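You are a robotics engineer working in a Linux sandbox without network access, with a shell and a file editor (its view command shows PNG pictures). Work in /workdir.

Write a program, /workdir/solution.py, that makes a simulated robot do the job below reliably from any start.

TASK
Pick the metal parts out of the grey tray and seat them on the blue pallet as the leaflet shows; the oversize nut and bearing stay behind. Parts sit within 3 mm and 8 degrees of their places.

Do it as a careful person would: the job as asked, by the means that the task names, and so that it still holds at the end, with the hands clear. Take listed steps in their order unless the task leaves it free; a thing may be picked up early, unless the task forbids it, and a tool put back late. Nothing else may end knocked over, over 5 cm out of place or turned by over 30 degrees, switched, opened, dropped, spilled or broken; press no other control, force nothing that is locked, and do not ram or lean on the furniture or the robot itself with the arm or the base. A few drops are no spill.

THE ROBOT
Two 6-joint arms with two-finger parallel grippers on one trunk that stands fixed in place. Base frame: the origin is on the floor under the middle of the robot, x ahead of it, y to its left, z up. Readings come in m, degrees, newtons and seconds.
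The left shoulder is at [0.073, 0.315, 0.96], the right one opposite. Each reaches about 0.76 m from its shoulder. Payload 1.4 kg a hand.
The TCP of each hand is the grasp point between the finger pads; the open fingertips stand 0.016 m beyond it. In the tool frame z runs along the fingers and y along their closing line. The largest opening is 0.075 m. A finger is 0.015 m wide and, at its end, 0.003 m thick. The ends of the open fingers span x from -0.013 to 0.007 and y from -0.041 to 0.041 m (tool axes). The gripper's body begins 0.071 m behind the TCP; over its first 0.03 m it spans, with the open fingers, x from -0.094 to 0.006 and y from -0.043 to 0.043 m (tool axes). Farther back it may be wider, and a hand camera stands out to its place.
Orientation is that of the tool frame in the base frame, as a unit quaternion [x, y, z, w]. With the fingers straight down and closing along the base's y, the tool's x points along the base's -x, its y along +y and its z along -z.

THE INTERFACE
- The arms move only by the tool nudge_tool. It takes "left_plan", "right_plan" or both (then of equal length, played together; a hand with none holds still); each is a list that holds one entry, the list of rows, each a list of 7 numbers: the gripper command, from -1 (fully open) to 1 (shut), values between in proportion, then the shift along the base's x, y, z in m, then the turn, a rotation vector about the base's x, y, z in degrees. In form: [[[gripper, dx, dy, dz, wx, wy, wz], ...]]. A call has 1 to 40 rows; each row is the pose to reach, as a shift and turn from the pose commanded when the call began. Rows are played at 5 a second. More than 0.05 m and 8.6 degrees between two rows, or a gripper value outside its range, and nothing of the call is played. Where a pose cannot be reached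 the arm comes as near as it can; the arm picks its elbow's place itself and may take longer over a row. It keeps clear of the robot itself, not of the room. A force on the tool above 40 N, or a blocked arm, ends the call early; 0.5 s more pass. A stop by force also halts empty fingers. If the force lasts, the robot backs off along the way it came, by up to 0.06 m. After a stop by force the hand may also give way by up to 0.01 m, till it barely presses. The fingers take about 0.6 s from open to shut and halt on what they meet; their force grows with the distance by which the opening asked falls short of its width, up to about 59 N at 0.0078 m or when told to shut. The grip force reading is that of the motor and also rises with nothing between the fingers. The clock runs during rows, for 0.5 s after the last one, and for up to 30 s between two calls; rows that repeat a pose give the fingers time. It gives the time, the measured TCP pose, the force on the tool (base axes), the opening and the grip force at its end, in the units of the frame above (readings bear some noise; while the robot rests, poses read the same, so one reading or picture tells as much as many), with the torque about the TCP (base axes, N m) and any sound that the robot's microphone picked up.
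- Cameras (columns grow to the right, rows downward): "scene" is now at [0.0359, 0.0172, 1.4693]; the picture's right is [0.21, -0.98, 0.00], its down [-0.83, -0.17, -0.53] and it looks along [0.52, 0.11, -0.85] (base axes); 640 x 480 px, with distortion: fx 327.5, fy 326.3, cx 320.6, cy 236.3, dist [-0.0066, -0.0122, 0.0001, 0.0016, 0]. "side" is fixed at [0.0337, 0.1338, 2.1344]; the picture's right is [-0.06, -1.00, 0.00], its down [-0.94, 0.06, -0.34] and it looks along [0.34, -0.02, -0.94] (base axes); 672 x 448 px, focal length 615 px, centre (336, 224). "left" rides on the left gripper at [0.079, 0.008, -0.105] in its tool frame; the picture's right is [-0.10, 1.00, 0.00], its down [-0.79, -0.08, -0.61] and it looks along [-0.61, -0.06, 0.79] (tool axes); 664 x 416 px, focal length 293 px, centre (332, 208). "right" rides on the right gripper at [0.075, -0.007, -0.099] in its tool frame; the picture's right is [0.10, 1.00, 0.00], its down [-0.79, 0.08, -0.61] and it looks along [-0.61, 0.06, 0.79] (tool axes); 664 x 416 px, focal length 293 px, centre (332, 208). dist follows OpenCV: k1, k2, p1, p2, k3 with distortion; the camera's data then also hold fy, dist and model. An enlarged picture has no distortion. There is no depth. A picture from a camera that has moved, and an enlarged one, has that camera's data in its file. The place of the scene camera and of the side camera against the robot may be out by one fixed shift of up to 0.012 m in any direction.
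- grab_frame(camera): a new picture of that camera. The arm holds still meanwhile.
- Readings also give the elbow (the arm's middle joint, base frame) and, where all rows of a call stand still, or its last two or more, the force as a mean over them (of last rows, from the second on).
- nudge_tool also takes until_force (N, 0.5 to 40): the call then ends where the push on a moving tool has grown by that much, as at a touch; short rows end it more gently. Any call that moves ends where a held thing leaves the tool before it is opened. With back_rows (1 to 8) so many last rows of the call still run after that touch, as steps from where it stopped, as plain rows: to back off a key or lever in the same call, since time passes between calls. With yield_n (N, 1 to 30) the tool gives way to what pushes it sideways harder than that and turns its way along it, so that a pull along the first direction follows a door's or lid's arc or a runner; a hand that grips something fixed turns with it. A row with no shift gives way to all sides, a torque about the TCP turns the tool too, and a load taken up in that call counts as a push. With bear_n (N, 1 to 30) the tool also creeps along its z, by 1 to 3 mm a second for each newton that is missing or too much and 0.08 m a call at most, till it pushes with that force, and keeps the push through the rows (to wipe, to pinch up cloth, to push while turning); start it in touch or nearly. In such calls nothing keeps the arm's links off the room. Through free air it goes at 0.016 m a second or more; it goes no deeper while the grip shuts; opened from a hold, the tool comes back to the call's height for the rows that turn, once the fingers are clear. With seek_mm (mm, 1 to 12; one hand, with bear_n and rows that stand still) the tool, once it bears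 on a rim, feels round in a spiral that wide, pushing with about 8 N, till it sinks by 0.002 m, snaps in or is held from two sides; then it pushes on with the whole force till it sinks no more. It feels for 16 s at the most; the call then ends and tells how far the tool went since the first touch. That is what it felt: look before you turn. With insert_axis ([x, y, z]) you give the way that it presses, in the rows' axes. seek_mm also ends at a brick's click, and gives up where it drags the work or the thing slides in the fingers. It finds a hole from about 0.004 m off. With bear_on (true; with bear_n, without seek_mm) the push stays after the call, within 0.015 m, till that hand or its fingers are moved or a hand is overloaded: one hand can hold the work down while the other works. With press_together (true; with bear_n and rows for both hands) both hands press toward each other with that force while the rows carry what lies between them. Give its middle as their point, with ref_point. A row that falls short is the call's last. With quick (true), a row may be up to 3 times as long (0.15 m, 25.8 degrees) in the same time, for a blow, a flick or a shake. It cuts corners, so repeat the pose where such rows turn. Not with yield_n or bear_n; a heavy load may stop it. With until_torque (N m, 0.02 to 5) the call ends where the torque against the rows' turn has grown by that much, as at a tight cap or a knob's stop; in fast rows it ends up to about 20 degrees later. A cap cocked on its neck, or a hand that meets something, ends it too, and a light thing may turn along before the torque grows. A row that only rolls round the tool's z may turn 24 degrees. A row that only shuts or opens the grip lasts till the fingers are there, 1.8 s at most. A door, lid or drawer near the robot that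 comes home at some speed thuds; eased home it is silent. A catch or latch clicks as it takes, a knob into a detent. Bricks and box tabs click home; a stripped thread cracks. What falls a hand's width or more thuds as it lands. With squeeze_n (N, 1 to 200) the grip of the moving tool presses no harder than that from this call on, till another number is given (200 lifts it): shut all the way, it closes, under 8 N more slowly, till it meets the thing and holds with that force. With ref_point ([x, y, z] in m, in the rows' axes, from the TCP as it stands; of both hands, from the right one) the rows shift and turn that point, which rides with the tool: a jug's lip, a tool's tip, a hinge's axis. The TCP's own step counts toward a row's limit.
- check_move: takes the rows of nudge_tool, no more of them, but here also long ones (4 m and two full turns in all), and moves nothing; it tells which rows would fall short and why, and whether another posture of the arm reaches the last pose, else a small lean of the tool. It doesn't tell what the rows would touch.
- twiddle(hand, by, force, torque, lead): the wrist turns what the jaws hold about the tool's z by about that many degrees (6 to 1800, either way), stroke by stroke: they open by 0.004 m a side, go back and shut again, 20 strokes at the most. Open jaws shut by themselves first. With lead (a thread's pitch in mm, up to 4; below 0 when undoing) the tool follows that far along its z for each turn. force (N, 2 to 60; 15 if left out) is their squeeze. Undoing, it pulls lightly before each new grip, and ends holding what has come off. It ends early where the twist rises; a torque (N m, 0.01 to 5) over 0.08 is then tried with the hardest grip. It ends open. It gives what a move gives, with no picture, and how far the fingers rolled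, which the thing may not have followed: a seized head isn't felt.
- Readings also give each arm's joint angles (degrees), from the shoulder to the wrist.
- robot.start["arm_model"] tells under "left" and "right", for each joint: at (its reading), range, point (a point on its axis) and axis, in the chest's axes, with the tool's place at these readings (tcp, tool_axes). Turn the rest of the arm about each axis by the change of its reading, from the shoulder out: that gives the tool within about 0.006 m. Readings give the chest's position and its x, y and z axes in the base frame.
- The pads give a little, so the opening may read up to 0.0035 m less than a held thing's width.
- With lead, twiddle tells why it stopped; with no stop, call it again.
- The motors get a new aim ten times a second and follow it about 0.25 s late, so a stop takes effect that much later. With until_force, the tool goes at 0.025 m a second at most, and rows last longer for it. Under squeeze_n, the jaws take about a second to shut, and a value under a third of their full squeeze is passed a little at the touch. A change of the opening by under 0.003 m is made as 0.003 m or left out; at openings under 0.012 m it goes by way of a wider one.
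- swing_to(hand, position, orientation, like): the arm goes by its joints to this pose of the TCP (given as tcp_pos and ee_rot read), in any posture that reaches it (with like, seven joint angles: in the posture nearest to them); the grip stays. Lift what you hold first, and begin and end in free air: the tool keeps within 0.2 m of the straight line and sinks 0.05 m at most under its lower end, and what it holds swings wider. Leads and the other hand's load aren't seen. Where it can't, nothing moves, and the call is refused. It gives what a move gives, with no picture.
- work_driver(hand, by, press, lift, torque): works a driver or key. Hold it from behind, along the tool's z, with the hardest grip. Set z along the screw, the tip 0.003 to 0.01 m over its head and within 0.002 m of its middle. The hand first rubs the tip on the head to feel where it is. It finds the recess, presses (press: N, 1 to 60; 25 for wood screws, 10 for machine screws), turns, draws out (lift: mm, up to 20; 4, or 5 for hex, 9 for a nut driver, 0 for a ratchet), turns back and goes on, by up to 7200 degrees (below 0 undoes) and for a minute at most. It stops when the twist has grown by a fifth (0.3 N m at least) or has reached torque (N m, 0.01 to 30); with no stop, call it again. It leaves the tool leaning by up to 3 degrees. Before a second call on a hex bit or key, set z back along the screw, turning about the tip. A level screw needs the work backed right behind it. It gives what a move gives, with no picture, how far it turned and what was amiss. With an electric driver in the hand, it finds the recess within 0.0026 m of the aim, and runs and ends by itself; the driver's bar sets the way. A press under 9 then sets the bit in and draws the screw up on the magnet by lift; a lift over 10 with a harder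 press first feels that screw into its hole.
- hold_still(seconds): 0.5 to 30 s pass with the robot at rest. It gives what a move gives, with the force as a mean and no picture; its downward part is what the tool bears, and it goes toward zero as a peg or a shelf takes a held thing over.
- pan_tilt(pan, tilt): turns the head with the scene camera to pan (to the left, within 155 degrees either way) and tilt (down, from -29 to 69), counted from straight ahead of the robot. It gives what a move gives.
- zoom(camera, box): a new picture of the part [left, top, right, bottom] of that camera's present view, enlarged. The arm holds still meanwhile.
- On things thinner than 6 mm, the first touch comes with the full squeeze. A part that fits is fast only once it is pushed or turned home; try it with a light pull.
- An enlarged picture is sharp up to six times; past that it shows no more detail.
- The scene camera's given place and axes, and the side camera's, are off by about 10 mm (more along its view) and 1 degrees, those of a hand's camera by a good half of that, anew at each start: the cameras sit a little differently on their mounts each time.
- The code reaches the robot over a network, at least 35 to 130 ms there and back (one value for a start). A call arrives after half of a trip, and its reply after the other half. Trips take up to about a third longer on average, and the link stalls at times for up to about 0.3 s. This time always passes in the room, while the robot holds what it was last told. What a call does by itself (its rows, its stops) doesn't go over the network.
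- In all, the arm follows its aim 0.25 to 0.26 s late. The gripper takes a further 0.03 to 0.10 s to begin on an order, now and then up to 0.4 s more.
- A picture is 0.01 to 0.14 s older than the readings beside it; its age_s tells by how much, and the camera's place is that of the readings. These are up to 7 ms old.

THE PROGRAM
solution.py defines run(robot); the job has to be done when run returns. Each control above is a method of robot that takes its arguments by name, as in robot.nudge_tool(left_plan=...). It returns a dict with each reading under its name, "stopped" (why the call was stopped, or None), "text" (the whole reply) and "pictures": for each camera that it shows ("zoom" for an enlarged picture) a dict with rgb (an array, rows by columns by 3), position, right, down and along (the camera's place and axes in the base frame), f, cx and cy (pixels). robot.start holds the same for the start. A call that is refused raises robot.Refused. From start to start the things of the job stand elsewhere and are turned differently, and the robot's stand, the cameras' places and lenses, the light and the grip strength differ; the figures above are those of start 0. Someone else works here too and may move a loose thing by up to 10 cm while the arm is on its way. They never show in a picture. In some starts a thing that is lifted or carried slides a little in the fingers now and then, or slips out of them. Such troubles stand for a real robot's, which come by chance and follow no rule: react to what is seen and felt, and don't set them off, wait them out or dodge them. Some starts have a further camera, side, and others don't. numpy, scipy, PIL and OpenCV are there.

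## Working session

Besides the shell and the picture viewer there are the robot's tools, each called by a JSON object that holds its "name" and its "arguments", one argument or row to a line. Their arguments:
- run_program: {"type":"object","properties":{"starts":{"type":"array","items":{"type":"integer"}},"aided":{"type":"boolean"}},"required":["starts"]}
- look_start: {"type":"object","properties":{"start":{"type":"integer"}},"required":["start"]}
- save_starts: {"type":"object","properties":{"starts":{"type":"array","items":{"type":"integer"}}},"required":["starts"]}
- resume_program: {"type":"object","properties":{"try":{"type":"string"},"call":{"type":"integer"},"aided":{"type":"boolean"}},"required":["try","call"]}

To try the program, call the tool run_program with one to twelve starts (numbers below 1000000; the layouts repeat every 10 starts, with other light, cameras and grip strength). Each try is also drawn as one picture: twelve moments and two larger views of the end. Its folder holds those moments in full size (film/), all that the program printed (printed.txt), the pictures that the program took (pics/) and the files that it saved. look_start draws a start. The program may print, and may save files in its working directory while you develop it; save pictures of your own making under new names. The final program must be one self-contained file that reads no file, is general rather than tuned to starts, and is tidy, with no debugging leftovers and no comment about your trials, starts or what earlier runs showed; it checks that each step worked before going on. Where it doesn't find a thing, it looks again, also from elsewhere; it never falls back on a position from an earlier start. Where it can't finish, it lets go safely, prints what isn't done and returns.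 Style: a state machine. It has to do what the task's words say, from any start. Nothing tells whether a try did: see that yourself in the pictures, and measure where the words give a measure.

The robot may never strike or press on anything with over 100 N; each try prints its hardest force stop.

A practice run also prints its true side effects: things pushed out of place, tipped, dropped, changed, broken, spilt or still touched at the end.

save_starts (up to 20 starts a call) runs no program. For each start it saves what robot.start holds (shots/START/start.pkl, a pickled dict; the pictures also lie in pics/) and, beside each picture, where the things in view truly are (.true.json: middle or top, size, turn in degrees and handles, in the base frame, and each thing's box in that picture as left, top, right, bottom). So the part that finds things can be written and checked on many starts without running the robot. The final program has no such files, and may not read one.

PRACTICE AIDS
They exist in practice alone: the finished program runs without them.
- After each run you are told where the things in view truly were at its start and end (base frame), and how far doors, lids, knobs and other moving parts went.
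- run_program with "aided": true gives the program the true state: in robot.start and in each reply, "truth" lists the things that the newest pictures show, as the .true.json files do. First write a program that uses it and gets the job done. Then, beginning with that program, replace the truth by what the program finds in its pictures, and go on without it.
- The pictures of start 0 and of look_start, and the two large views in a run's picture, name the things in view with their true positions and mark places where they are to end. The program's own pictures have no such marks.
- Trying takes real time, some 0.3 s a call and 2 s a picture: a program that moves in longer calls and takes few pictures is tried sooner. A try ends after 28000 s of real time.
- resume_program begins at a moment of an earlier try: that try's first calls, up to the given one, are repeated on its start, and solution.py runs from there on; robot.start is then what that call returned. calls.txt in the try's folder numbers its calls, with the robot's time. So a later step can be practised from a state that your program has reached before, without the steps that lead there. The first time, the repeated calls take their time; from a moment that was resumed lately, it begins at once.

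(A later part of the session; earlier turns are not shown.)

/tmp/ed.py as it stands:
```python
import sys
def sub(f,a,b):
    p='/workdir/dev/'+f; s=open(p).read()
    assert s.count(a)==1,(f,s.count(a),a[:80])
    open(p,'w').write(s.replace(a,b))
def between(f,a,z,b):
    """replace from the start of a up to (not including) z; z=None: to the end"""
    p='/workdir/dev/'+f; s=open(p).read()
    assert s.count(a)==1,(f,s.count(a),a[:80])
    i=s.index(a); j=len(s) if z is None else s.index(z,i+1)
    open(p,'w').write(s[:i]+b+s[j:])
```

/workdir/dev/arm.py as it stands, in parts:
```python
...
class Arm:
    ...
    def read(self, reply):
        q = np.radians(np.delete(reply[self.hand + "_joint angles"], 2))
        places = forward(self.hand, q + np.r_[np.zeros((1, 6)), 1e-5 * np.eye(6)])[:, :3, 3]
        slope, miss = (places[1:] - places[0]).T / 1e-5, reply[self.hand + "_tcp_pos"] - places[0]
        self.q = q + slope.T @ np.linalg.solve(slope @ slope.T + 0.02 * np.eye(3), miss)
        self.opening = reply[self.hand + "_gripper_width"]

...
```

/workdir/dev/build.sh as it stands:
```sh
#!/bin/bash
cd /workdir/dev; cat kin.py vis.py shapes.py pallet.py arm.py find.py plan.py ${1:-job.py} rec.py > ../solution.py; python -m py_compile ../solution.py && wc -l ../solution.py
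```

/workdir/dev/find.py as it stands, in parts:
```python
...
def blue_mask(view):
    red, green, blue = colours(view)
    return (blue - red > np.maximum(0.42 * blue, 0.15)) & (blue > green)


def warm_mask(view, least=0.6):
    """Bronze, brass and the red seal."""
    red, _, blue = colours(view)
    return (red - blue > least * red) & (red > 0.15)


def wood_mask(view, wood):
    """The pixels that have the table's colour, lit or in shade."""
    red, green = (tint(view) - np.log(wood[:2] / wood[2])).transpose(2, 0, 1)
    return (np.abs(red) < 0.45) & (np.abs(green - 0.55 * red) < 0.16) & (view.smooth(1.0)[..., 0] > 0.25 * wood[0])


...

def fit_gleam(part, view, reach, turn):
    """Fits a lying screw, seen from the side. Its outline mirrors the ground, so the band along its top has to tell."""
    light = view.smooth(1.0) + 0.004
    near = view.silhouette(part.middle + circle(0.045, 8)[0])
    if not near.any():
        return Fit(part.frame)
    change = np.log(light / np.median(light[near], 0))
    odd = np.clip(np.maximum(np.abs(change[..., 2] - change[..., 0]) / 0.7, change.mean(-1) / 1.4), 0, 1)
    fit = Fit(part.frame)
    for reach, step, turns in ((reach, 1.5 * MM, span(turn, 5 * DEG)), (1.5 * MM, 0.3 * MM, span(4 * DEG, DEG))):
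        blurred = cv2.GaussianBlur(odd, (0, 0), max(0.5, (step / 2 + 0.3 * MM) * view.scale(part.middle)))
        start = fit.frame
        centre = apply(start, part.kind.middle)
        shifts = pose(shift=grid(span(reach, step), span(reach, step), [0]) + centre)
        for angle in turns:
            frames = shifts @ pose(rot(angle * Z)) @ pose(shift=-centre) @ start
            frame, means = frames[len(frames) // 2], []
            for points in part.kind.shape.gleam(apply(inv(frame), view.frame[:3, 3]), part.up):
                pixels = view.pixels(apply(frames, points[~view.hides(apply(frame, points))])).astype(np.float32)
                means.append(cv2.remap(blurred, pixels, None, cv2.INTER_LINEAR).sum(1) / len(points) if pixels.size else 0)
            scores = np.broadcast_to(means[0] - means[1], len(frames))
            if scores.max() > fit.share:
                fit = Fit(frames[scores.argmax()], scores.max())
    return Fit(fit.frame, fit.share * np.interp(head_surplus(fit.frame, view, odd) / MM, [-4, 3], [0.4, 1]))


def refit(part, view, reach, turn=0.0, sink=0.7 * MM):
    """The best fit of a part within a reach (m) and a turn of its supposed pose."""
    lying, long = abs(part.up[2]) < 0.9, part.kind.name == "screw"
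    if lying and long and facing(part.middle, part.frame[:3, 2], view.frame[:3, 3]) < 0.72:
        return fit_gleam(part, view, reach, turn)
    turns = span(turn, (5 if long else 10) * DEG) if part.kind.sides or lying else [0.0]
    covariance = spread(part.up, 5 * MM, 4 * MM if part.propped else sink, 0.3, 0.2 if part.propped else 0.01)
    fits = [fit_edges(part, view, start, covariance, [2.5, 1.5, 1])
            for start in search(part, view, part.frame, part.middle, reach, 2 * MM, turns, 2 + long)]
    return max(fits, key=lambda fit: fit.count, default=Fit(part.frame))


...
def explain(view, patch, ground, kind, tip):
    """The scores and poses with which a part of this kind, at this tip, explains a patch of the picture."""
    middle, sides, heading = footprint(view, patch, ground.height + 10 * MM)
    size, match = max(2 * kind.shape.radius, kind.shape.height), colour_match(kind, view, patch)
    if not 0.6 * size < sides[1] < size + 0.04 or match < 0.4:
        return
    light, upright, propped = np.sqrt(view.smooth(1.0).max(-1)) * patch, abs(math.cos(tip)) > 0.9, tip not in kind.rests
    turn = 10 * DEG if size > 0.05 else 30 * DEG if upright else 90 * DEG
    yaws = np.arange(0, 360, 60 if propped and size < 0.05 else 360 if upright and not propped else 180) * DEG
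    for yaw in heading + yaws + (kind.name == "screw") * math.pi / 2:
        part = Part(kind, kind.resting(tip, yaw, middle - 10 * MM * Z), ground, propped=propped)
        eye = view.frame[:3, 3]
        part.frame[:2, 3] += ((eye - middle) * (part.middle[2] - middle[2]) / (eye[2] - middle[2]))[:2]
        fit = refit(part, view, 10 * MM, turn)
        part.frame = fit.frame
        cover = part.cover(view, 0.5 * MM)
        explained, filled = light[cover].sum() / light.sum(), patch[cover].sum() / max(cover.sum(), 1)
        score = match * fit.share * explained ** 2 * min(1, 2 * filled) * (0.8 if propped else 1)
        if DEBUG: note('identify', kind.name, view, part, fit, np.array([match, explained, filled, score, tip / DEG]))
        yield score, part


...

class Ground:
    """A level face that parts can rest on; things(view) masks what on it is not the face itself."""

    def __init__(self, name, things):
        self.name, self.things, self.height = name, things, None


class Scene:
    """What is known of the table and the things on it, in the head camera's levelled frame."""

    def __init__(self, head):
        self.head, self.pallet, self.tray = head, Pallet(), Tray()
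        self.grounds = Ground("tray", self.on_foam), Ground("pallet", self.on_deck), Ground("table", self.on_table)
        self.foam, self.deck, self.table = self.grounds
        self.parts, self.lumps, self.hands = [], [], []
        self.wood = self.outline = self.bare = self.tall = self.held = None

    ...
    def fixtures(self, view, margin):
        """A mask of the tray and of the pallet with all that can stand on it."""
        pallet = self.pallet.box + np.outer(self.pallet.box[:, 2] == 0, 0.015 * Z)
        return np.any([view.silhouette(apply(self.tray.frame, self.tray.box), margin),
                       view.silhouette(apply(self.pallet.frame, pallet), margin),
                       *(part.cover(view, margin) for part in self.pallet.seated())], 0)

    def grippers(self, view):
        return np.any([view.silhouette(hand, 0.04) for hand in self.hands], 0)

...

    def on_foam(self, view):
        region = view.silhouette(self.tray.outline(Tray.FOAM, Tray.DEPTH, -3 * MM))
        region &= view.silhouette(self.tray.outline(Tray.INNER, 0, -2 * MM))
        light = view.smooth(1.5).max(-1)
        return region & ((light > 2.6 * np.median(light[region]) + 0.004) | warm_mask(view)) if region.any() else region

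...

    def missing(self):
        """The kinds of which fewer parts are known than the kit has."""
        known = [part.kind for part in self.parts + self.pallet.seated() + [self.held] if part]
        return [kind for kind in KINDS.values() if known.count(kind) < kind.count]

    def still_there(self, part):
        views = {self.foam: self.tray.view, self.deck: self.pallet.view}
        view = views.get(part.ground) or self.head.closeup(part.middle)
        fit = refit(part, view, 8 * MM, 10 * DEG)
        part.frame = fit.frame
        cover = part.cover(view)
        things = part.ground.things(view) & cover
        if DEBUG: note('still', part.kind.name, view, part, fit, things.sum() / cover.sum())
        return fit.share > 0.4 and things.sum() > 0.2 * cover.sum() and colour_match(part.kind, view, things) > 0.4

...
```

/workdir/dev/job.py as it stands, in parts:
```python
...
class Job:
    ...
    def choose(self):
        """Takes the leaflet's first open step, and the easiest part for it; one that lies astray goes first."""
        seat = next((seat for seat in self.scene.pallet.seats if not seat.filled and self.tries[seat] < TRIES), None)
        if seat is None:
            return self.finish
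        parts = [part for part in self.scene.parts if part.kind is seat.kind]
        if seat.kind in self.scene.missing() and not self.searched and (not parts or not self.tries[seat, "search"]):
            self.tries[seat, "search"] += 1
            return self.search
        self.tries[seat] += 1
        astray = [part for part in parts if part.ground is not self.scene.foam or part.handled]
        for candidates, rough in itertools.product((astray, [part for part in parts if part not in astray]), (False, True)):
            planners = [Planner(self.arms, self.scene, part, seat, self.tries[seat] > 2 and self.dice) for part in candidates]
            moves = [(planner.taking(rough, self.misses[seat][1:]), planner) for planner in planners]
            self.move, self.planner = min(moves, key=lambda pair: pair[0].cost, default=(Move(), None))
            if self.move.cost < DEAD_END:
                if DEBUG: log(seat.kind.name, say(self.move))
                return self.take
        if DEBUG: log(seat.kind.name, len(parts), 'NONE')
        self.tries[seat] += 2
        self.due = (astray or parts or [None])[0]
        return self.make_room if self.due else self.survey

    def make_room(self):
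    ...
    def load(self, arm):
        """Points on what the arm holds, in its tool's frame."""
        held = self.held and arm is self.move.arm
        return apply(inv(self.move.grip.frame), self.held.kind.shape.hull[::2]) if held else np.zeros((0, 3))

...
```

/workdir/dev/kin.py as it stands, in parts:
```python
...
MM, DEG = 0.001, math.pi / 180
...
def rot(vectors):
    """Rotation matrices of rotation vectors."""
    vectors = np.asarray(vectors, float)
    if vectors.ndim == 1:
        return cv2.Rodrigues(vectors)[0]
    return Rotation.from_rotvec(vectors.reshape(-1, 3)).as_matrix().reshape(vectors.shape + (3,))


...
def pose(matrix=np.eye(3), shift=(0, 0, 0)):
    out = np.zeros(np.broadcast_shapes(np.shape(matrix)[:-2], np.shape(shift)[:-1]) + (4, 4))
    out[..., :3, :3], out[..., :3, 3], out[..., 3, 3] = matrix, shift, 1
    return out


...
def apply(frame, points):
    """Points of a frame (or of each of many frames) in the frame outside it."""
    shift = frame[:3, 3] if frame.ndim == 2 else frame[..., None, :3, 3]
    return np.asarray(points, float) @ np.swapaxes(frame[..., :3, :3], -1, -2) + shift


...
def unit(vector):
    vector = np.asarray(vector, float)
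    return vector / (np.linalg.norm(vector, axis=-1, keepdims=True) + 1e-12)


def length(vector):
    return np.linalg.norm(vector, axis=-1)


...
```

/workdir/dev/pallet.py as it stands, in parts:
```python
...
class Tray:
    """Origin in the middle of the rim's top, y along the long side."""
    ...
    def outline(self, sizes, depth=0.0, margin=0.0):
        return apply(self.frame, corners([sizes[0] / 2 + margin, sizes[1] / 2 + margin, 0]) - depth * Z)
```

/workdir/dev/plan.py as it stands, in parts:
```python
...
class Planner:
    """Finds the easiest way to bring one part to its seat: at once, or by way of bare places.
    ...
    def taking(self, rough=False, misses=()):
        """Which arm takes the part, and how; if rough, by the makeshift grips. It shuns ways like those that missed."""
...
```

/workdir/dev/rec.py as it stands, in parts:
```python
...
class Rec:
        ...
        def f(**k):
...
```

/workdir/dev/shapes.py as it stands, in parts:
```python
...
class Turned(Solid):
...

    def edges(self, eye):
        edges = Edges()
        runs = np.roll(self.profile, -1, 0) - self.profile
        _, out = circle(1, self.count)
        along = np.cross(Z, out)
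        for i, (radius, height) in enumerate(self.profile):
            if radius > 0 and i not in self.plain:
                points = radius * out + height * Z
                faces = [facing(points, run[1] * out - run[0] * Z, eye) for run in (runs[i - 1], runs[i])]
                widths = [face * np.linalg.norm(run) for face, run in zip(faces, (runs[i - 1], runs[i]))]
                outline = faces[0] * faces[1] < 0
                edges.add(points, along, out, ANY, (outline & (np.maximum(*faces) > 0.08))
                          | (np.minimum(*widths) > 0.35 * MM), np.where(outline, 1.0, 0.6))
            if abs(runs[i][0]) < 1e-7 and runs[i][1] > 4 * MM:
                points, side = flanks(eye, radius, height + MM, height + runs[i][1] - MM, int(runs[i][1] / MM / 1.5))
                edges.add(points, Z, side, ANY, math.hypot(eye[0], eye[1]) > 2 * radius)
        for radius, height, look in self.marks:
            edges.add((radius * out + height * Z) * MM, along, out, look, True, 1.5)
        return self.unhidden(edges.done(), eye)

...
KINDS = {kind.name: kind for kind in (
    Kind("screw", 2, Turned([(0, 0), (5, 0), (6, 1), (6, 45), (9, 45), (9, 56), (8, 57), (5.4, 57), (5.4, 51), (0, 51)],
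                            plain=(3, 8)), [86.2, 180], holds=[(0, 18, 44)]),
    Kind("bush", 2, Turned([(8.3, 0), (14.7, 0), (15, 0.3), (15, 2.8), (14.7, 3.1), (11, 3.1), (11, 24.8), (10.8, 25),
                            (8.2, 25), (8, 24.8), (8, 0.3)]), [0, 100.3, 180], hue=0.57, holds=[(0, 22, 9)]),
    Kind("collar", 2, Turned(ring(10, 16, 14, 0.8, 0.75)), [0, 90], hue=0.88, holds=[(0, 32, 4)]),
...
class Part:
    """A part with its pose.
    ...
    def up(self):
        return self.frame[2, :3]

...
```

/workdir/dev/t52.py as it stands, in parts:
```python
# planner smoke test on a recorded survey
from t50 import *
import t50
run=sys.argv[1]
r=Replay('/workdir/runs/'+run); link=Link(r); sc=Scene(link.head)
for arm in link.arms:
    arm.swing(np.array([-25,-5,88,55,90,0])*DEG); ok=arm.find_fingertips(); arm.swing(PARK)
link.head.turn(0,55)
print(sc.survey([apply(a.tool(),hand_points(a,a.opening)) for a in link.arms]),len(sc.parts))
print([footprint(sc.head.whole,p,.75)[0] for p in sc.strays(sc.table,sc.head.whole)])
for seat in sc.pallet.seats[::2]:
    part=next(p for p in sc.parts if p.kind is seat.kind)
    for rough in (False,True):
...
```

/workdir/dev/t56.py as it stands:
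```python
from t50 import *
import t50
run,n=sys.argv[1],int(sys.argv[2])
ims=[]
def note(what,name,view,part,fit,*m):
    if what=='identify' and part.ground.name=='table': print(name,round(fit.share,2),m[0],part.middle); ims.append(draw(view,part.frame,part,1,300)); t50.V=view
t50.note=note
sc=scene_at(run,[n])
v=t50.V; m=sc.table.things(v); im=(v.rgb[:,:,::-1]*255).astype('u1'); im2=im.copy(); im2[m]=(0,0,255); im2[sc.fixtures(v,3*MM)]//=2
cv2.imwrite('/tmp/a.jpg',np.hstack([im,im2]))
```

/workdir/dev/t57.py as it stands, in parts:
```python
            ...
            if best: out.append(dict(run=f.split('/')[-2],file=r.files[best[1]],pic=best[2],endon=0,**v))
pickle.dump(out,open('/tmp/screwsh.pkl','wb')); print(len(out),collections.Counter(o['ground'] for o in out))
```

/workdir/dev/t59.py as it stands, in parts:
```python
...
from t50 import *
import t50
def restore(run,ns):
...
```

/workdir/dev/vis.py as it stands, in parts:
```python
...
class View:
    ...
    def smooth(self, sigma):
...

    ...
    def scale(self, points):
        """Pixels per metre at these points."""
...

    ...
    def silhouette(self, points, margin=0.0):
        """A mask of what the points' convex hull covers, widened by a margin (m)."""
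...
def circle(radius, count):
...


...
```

View /tmp/a.jpg

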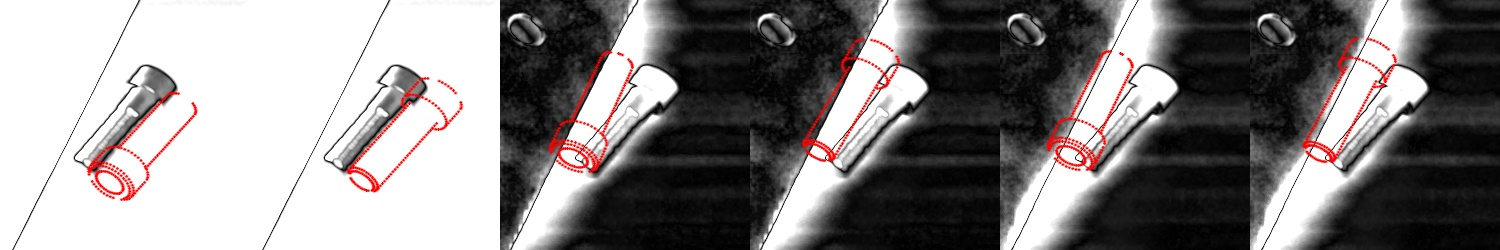

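```bash
cd /workdir/dev; mkdir -p old7; cp kin.py vis.py shapes.py pallet.py arm.py find.py plan.py job.py rec.py old7/; cat > /tmp/e.py <<'EOF'
from ed import *
sub('find.py','''    near = view.silhouette(part.middle + circle(0.045, 8)[0])
    if not near.any():''','''    near = view.silhouette(part.middle + circle(0.045, 8)[0]) & part.ground.region(view)
    if not near.any():''')
sub('find.py','''change.mean(-1) / 1.4), 0, 1)
''','''change.mean(-1) / 1.4), 0, 1)
    odd = cv2.morphologyEx(odd, cv2.MORPH_TOPHAT, np.ones([int(0.012 * view.scale(part.middle)) * 2 + 1] * 2))
''')
between('find.py','class Ground:','class Scene:','''class Ground:
    """A level face that parts can rest on; region(view) masks the face, foreign(view, region) what has not its colour."""

    def __init__(self, name, region, foreign):
        self.name, self.region, self.foreign, self.height = name, region, foreign, None

    def things(self, view):
        region = self.region(view)
        return region & self.foreign(view, region) if region.any() else region


''')
sub('find.py','''        self.grounds = Ground("tray", self.on_foam), Ground("pallet", self.on_deck), Ground("table", self.on_table)
''','''        self.grounds = (Ground("tray", self.foam_region, self.not_foam),
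                        Ground("pallet", self.deck_region, lambda view, _: ~blue_mask(view)),
                        Ground("table", self.table_region, self.not_table))
''')
between('find.py','    def on_foam(','    def missing(','''    def foam_region(self, view):
        return (view.silhouette(self.tray.outline(Tray.FOAM, Tray.DEPTH, -3 * MM))
                & view.silhouette(self.tray.outline(Tray.INNER, 0, -2 * MM)))

    def deck_region(self, view):
        features = np.any([view.silhouette(hull, 1.5 * MM) for hull in self.pallet.features()], 0)
        return view.silhouette(apply(self.pallet.frame, self.pallet.box * [0.98, 0.97, 0])) & ~features

    def table_region(self, view):
        return view.silhouette(self.outline - 0.015 * unit(self.outline - self.outline.mean(0))) & ~self.fixtures(view, 3 * MM)

    @staticmethod
    def not_foam(view, region):
        light = view.smooth(1.5).max(-1)
        return (light > 2.6 * np.median(light[region]) + 0.004) | warm_mask(view)

    def not_table(self, view, region):
        return ~wood_mask(view, np.median(view.smooth(1.0)[region], 0) + 0.004) & ~self.grippers(view)

''')
EOF
PYTHONPATH=. python /tmp/e.py; cat > t63.py <<'EOF'
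from t54 import *
import t54
src=open('old7/find.py').read(); exec(src[src.index('def fit_gleam'):src.index('def refit')].replace('def fit_gleam','def fit_old'))
H=pickle.load(open('/tmp/screwsh.pkl','rb'))
for name,S,reach in(('head',H,8*MM),('hand',[o for o in O if o['endon']<.72][::2],16*MM)):
    rows=[]
    for o in S:
        v=load(o); part=Part(KINDS['screw'],o['prior'],Ground(o['ground'],lambda v:np.ones(v.rgb.shape[:2],bool),None)); f=fit_old(part,v,reach,10*DEG); row=[f.share]
        flip=Part(part.kind,pose(rot(math.pi*Z),part.middle)@pose(shift=-part.middle)@part.frame,part.ground); row.append(fit_old(flip,v,reach,10*DEG).share)
        g=fit_gleam(part,v,reach,10*DEG); row+=[g.share,fit_gleam(flip,v,reach,10*DEG).share,length(apply(g.frame,[0,0,.05])-apply(f.frame,[0,0,.05]))*1e3]
        rows.append(row)
    rows=np.array(rows)
    for g in('tray','table','pallet'):
        s=rows[[o['ground']==g for o in S]]
        if len(s): print(name,g,len(s)); print(np.percentile(s,[0,10,50,90,100],axis=0)); print('margin',(s[:,0]-s[:,1]).min(),(s[:,2]-s[:,3]).min())
EOF
export OMP_NUM_THREADS=1; python t56.py 027_start69 108; python t63.py
```

```text
027_start69 14 True 9s missing [] filled 0 []
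screw 0.36 [ 1.     0.703  0.558  0.179 86.2  ] [ 0.328 -0.436  0.759]
screw 0.56 [ 1.     0.906  0.708  0.463 86.2  ] [ 0.333 -0.442  0.759]
screw 0.35 [  1.      0.659   0.627   0.15  180.   ] [ 0.329 -0.424  0.78 ]
      swept table ('screw', 86) 0.46 [ 337.248 -439.812  761.581]
027_start69 109 True 2s missing [] filled 0 [('screw', 'table', array([ 0.333, -0.442,  0.759]), 86)]
head tray 97
[[0.49 0.19 0.5  0.19 0.  ]
 [0.64 0.24 0.64 0.24 0.  ]
 [0.8  0.29 0.8  0.29 0.  ]
 [0.85 0.4  0.85 0.39 0.  ]
 [0.89 0.5  0.89 0.5  0.57]]
margin 0.3075797319412231 0.3130060911178589
head table 71
[[0.49 0.21 0.47 0.21 0.  ]
 [0.63 0.24 0.64 0.24 0.  ]
 [0.74 0.29 0.75 0.29 0.  ]
 [0.84 0.47 0.85 0.47 0.  ]
 [0.88 0.69 0.87 0.69 4.  ]]
margin 0.10191430704934257 0.10069181067602972
hand tray 45
[[0.51 0.18 0.46 0.18 0.  ]
 [0.58 0.24 0.59 0.24 0.  ]
 [0.74 0.28 0.74 0.28 0.  ]
 [0.83 0.37 0.83 0.37 0.  ]
 [0.85 0.52 0.86 0.52 2.84]]
margin 0.09746050834655762 0.09653842449188232
hand table 42
[[0.03 0.07 0.02 0.06 0.  ]
 [0.55 0.2  0.59 0.24 0.  ]
 [0.76 0.26 0.76 0.26 0.  ]
 [0.85 0.29 0.85 0.29 0.3 ]
 [0.88 0.46 0.89 0.31 1.5 ]]
margin -0.04031645783356257 -0.0377670013478824
hand pallet 1
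[[0.62 0.25 0.68 0.32 3.93]
 [0.62 0.25 0.68 0.32 3.93]
 [0.62 0.25 0.68 0.32 3.93]
 [0.62 0.25 0.68 0.32 3.93]
 [0.62 0.25 0.68 0.32 3.93]]
margin 0.3699737548828125 0.35993405239922655
```

```bash
cd /workdir/dev; cat > /tmp/e.py <<'EOF'
from ed import *
sub('find.py','''        fit = refit(part, view, 8 * MM, 10 * DEG)
        part.frame = fit.frame
        cover = part.cover(view)
''','''        fit = refit(part, view, 8 * MM, 10 * DEG)
        if part.handled or part.shift_to(fit.frame) > 2 * MM:
            part.frame = fit.frame
        cover = part.cover(view)
''')
sub('find.py','''        part.frame = fit.frame
        cover = part.cover(view, 0.5 * MM)
''','''        part.frame = fit.frame
        part.propped = propped and not part.stands_flat()
        cover = part.cover(view, 0.5 * MM)
''')
sub('find.py',"(0.8 if propped else 1)","(0.8 if part.propped else 1)")
sub('shapes.py','''    def edges(self, eye):
        """Its edges; its walls''','''    def stands_flat(self):
        foot = apply(self.frame, self.kind.shape.hull)[:, 2].min()
        return abs(self.up[2]) > math.cos(3 * DEG) and abs(foot - self.ground.height) < 2 * MM

    def shift_to(self, frame):
        """How far its outline would move at the most."""
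        return length(apply(frame, self.kind.shape.hull) - apply(self.frame, self.kind.shape.hull)).max()

    def edges(self, eye):
        """Its edges; its walls''')
sub('job.py','''        self.tries[seat] += 2
''','''        self.tries[seat] += 2
        for part in parts:
            part.doubted = True
''')
EOF
PYTHONPATH=. python /tmp/e.py; cat > t64.py <<'EOF'
from t59 import *
sc,link=restore('027_start69',[108])
seat=[s for s in sc.pallet.seats if s.kind.name=='screw' and not s.filled][0]; part=[p for p in sc.parts if p.kind.name=='screw' and p.ground is sc.table][0]
for rough in(False,True):
    m=Planner(link.arms,sc,part,seat).taking(rough); print(rough,m.cost,m.arm and m.arm.hand)
sc,link=restore('027_start74',[69])
EOF
export OMP_NUM_THREADS=1; python t64.py; cat pallet.py | sed -n 1,130p
```

```text
027_start69 14 True 10s missing [] filled 0 []
      swept table ('screw', 86) 0.46 [ 337.248 -439.812  761.581]
027_start69 109 True 3s missing [] filled 0 [('screw', 'table', array([ 0.333, -0.442,  0.759]), 86)]
False 13.437423683637839 right
True 2.4751830219423168 right
027_start74 14 True 12s missing [] filled 0 []
027_start74 91 True 2s missing [] filled 0 [('screw', 'table', array([ 0.382, -0.1  ,  0.756]), 86)]

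# ---------------------------------------------------------------- the pallet and the tray

class Seat:
    """A place on the pallet: a pin (radius, height) or a pocket (outline, depth), in the pallet's frame."""

    def __init__(self, kind, x, y, pin=None, pocket=None):
        self.kind, self.pin, self.pocket = KINDS[kind], pin, pocket
        self.middle = np.array([x, y, 0]) * MM
        self.frame = pose(shift=self.middle - (pocket[1] if pocket else 0) * Z)
        self.entry = pin[1] if pin else pocket[1]
        self.filled = False


def leaflet_seats():
    """The seats in the order of the leaflet's steps."""
    hole, ring = (circle(6.5 * MM, 20), 18 * MM), (circle(24 * MM, 48), 5 * MM)
    six, slot = (hexagon(25 * MM, 4, 2 * MM), 5 * MM), (rectangle(57 * MM, 21 * MM, (12, 5), 3 * MM), 4 * MM)
    return [Seat("screw", -96, 54, pocket=hole), Seat("screw", -40, 54, pocket=hole),
            Seat("bush", 30, 54, pin=(7.5 * MM, 16 * MM)), Seat("bush", 92, 54, pin=(7.5 * MM, 16 * MM)),
            Seat("collar", -96, 0, pin=(9.5 * MM, 12 * MM)), Seat("collar", -40, 0, pin=(9.5 * MM, 12 * MM)),
            Seat("pulley", 26, 0, pin=(4.6 * MM, 18 * MM)), Seat("bearing", 92, 2, pocket=ring),
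            Seat("nut", -98, -54, pocket=six), Seat("nut", -46, -54, pocket=six),
            Seat("key", 18, -54, pocket=slot), Seat("key", 88, -54, pocket=slot)]


class Pallet:
    """Origin in the middle of the top face, x along the long side, the label toward -y."""

    LENGTH, WIDTH, HEIGHT = 0.26, 0.172, 0.025

    def __init__(self):
        self.seats = leaflet_seats()
        self.frame = self.view = None
        self.box = corners([self.LENGTH / 2, self.WIDTH / 2, self.HEIGHT / 2]) - self.HEIGHT / 2 * Z

    def part_in(self, seat):
        return Part(seat.kind, self.frame @ seat.frame, sunk=-seat.frame[2, 3])

    def seated(self):
        return [self.part_in(seat) for seat in self.seats if seat.filled]

    def features(self):
        """Outlines, in the room, of all that belongs on the blue face: label, pins, holes and seated parts."""
        yield apply(self.frame, corners([55 * MM, 5.5 * MM, 0]) - 78 * MM * Y)
        for seat in self.seats:
            if seat.filled:
                yield apply(self.frame @ seat.frame, seat.kind.shape.hull)
            elif seat.pin or seat.entry > 10 * MM:
                radius, height = seat.pin or (8 * MM, 0)
                yield apply(self.frame, seat.middle + np.vstack([circle(radius, 12)[0] + z * Z for z in (0, height)]))

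    def posts(self):
        """What stands on the pallet, as upright cylinders: foot, radius, height."""
        for seat in self.seats:
            shape = seat.kind.shape
            if seat.filled and isinstance(shape, Key):
                for x in (-18, 0, 18):
                    yield seat.frame[:3, 3] + x * MM * X, shape.width / 2, shape.height
            elif seat.filled:
                yield seat.frame[:3, 3], shape.radius, shape.height
            elif seat.pin:
                yield (seat.middle, *seat.pin)

    def edges(self, eye):
        edges = Edges()
        rim, out = rectangle(self.LENGTH, self.WIDTH, (40, 26), 8 * MM)
        top = facing(rim, out + Z, eye)[:, None] < 0
        edges.add(rim - 0.9 * MM * np.where(top, out, Z), np.cross(Z, out), out, BLUE_IN, facing(rim, out, eye) < 0)
        rim, out = rectangle(110 * MM, 11 * MM, (20, 3), 2 * MM)
        edges.add(rim - 78 * MM * Y, np.cross(Z, out), out, BLUE_OUT)
        for seat in self.seats:
            if not seat.filled:
                (self.pin_edges if seat.pin else self.pocket_edges)(edges, seat, eye)
        edges.done()
        for foot, radius, height in self.posts():
            own = np.linalg.norm(edges.points[:, :2] - foot[:2], axis=1) < radius + 0.1 * MM
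            edges.seen = edges.seen & (own | ~behind_cylinder(edges.points, eye, foot, radius + MM, height + MM))
        return edges

    @staticmethod
    def pin_edges(edges, seat, eye):
        (radius, height), chamfer = seat.pin, 2 * MM
        rim, out = circle(radius, 24)
        rim, along = rim + seat.middle, np.cross(Z, out)
        wall, cone = facing(rim, out, eye), facing(rim + height * Z, out + Z, eye)
        edges.add(rim, along, out, BLUE_OUT, wall > 0.1)
        edges.add(rim + (height - chamfer) * Z, along, out, BLUE_OUT, (wall < 0) & (cone > 0.05))
        edges.add(rim + height * Z - chamfer * out, along, out, BLUE_OUT, cone < -0.05)
        points, side = flanks(eye - seat.middle, radius, 2 * MM, height - 3 * MM, 5)
        edges.add(points + seat.middle, Z, side, BLUE_OUT, np.linalg.norm((eye - seat.middle)[:2]) > 0.05)

    @staticmethod
    def pocket_edges(edges, seat, eye):
        (rim, out), depth = seat.pocket
        rim, along, deep = rim + seat.middle, np.cross(Z, out), depth > 10 * MM
        wall = facing(rim, -out, eye) > 0.3
        edges.add(rim - 1.4 * MM * Z, along, out, DARK_IN, wall | (deep & (facing(rim, Z - out, eye) > 0.1)), 0.7)
        if not deep:
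            edges.add(rim - depth * Z, along, out, BRIGHT_IN, wall, 0.5)


class Tray:
    """Origin in the middle of the rim's top, y along the long side."""

    OUTER, INNER, FOAM = (0.298, 0.398), (0.2701, 0.3681), (0.2633, 0.3621)
    HEIGHT, DEPTH = 0.117, 0.053

    def __init__(self):
        self.frame = self.view = None
        self.box = corners([*np.divide(self.OUTER, 2), self.HEIGHT / 2]) - self.HEIGHT / 2 * Z

    def edges(self, eye):
        edges = Edges()
        rim, out = rectangle(*self.OUTER, (30, 40), 15 * MM)
        edges.add(rim, np.cross(Z, out), out, ANY, facing(rim, out, eye) < 0)
        rim, out = rectangle(*self.INNER, (36, 48), 10 * MM)
        edges.add(rim, np.cross(Z, out), out, DARK_IN)
        rim, out = rectangle(6.9 * MM, 17.8 * MM, (2, 4), 2 * MM)
        for middle in corners([0.1426, 0.127, 0])[::2]:
            edges.add(rim + middle, np.cross(Z, out), out, ANY)
        return edges.done()

    def hides(self, points, eye):
        """Which points of its frame the walls hide from eye: those whose line of sight crosses one below the rim."""
        crossings = points + (eye - points) * np.clip(points[:, 2:] / np.minimum(points[:, 2:] - eye[2], -1e-6), 0, 1)
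        return np.not_equal(*(np.abs([points, crossings])[..., :2] < np.divide(self.INNER, 2) + MM).all(-1))

    def outline(self, sizes, depth=0.0, margin=0.0):
        return apply(self.frame, corners([sizes[0] / 2 + margin, sizes[1] / 2 + margin, 0]) - depth * Z)
```

```bash
cd /workdir/dev; ./build.sh; export OMP_NUM_THREADS=1; python t52.py 024_start53
```

```text
2211 ../solution.py
True 14
[array([ 0.822, -0.459,  0.75 ]), array([0.259, 0.021, 0.75 ])]
screw False 8.4 1.4s; screw True 0.5 0.7s; aside 9.2 [ 0.312 -0.412  0.762] 1.2s
bush False 0.6 0.8s; bush True 0.5 0.9s; aside 4.3 [ 0.576 -0.224  0.756] 1.0s
collar False 1.2 0.2s; collar True 2.7 0.8s; aside 5.1 [ 0.6   -0.248  0.756] 0.7s
pulley False 1.8 0.9s; pulley True 0.0 0.7s; aside 4.4 [0.456 0.088 0.82 ] 1.0s
nut False 2.6 0.8s; nut True 2.3 0.8s; aside 5.9 [ 0.552 -0.224  0.756] 0.7s
key False 7.3 1.1s; key True 1.5 0.7s; aside 7.3 [ 0.288 -0.224  0.756] 1.1s
```

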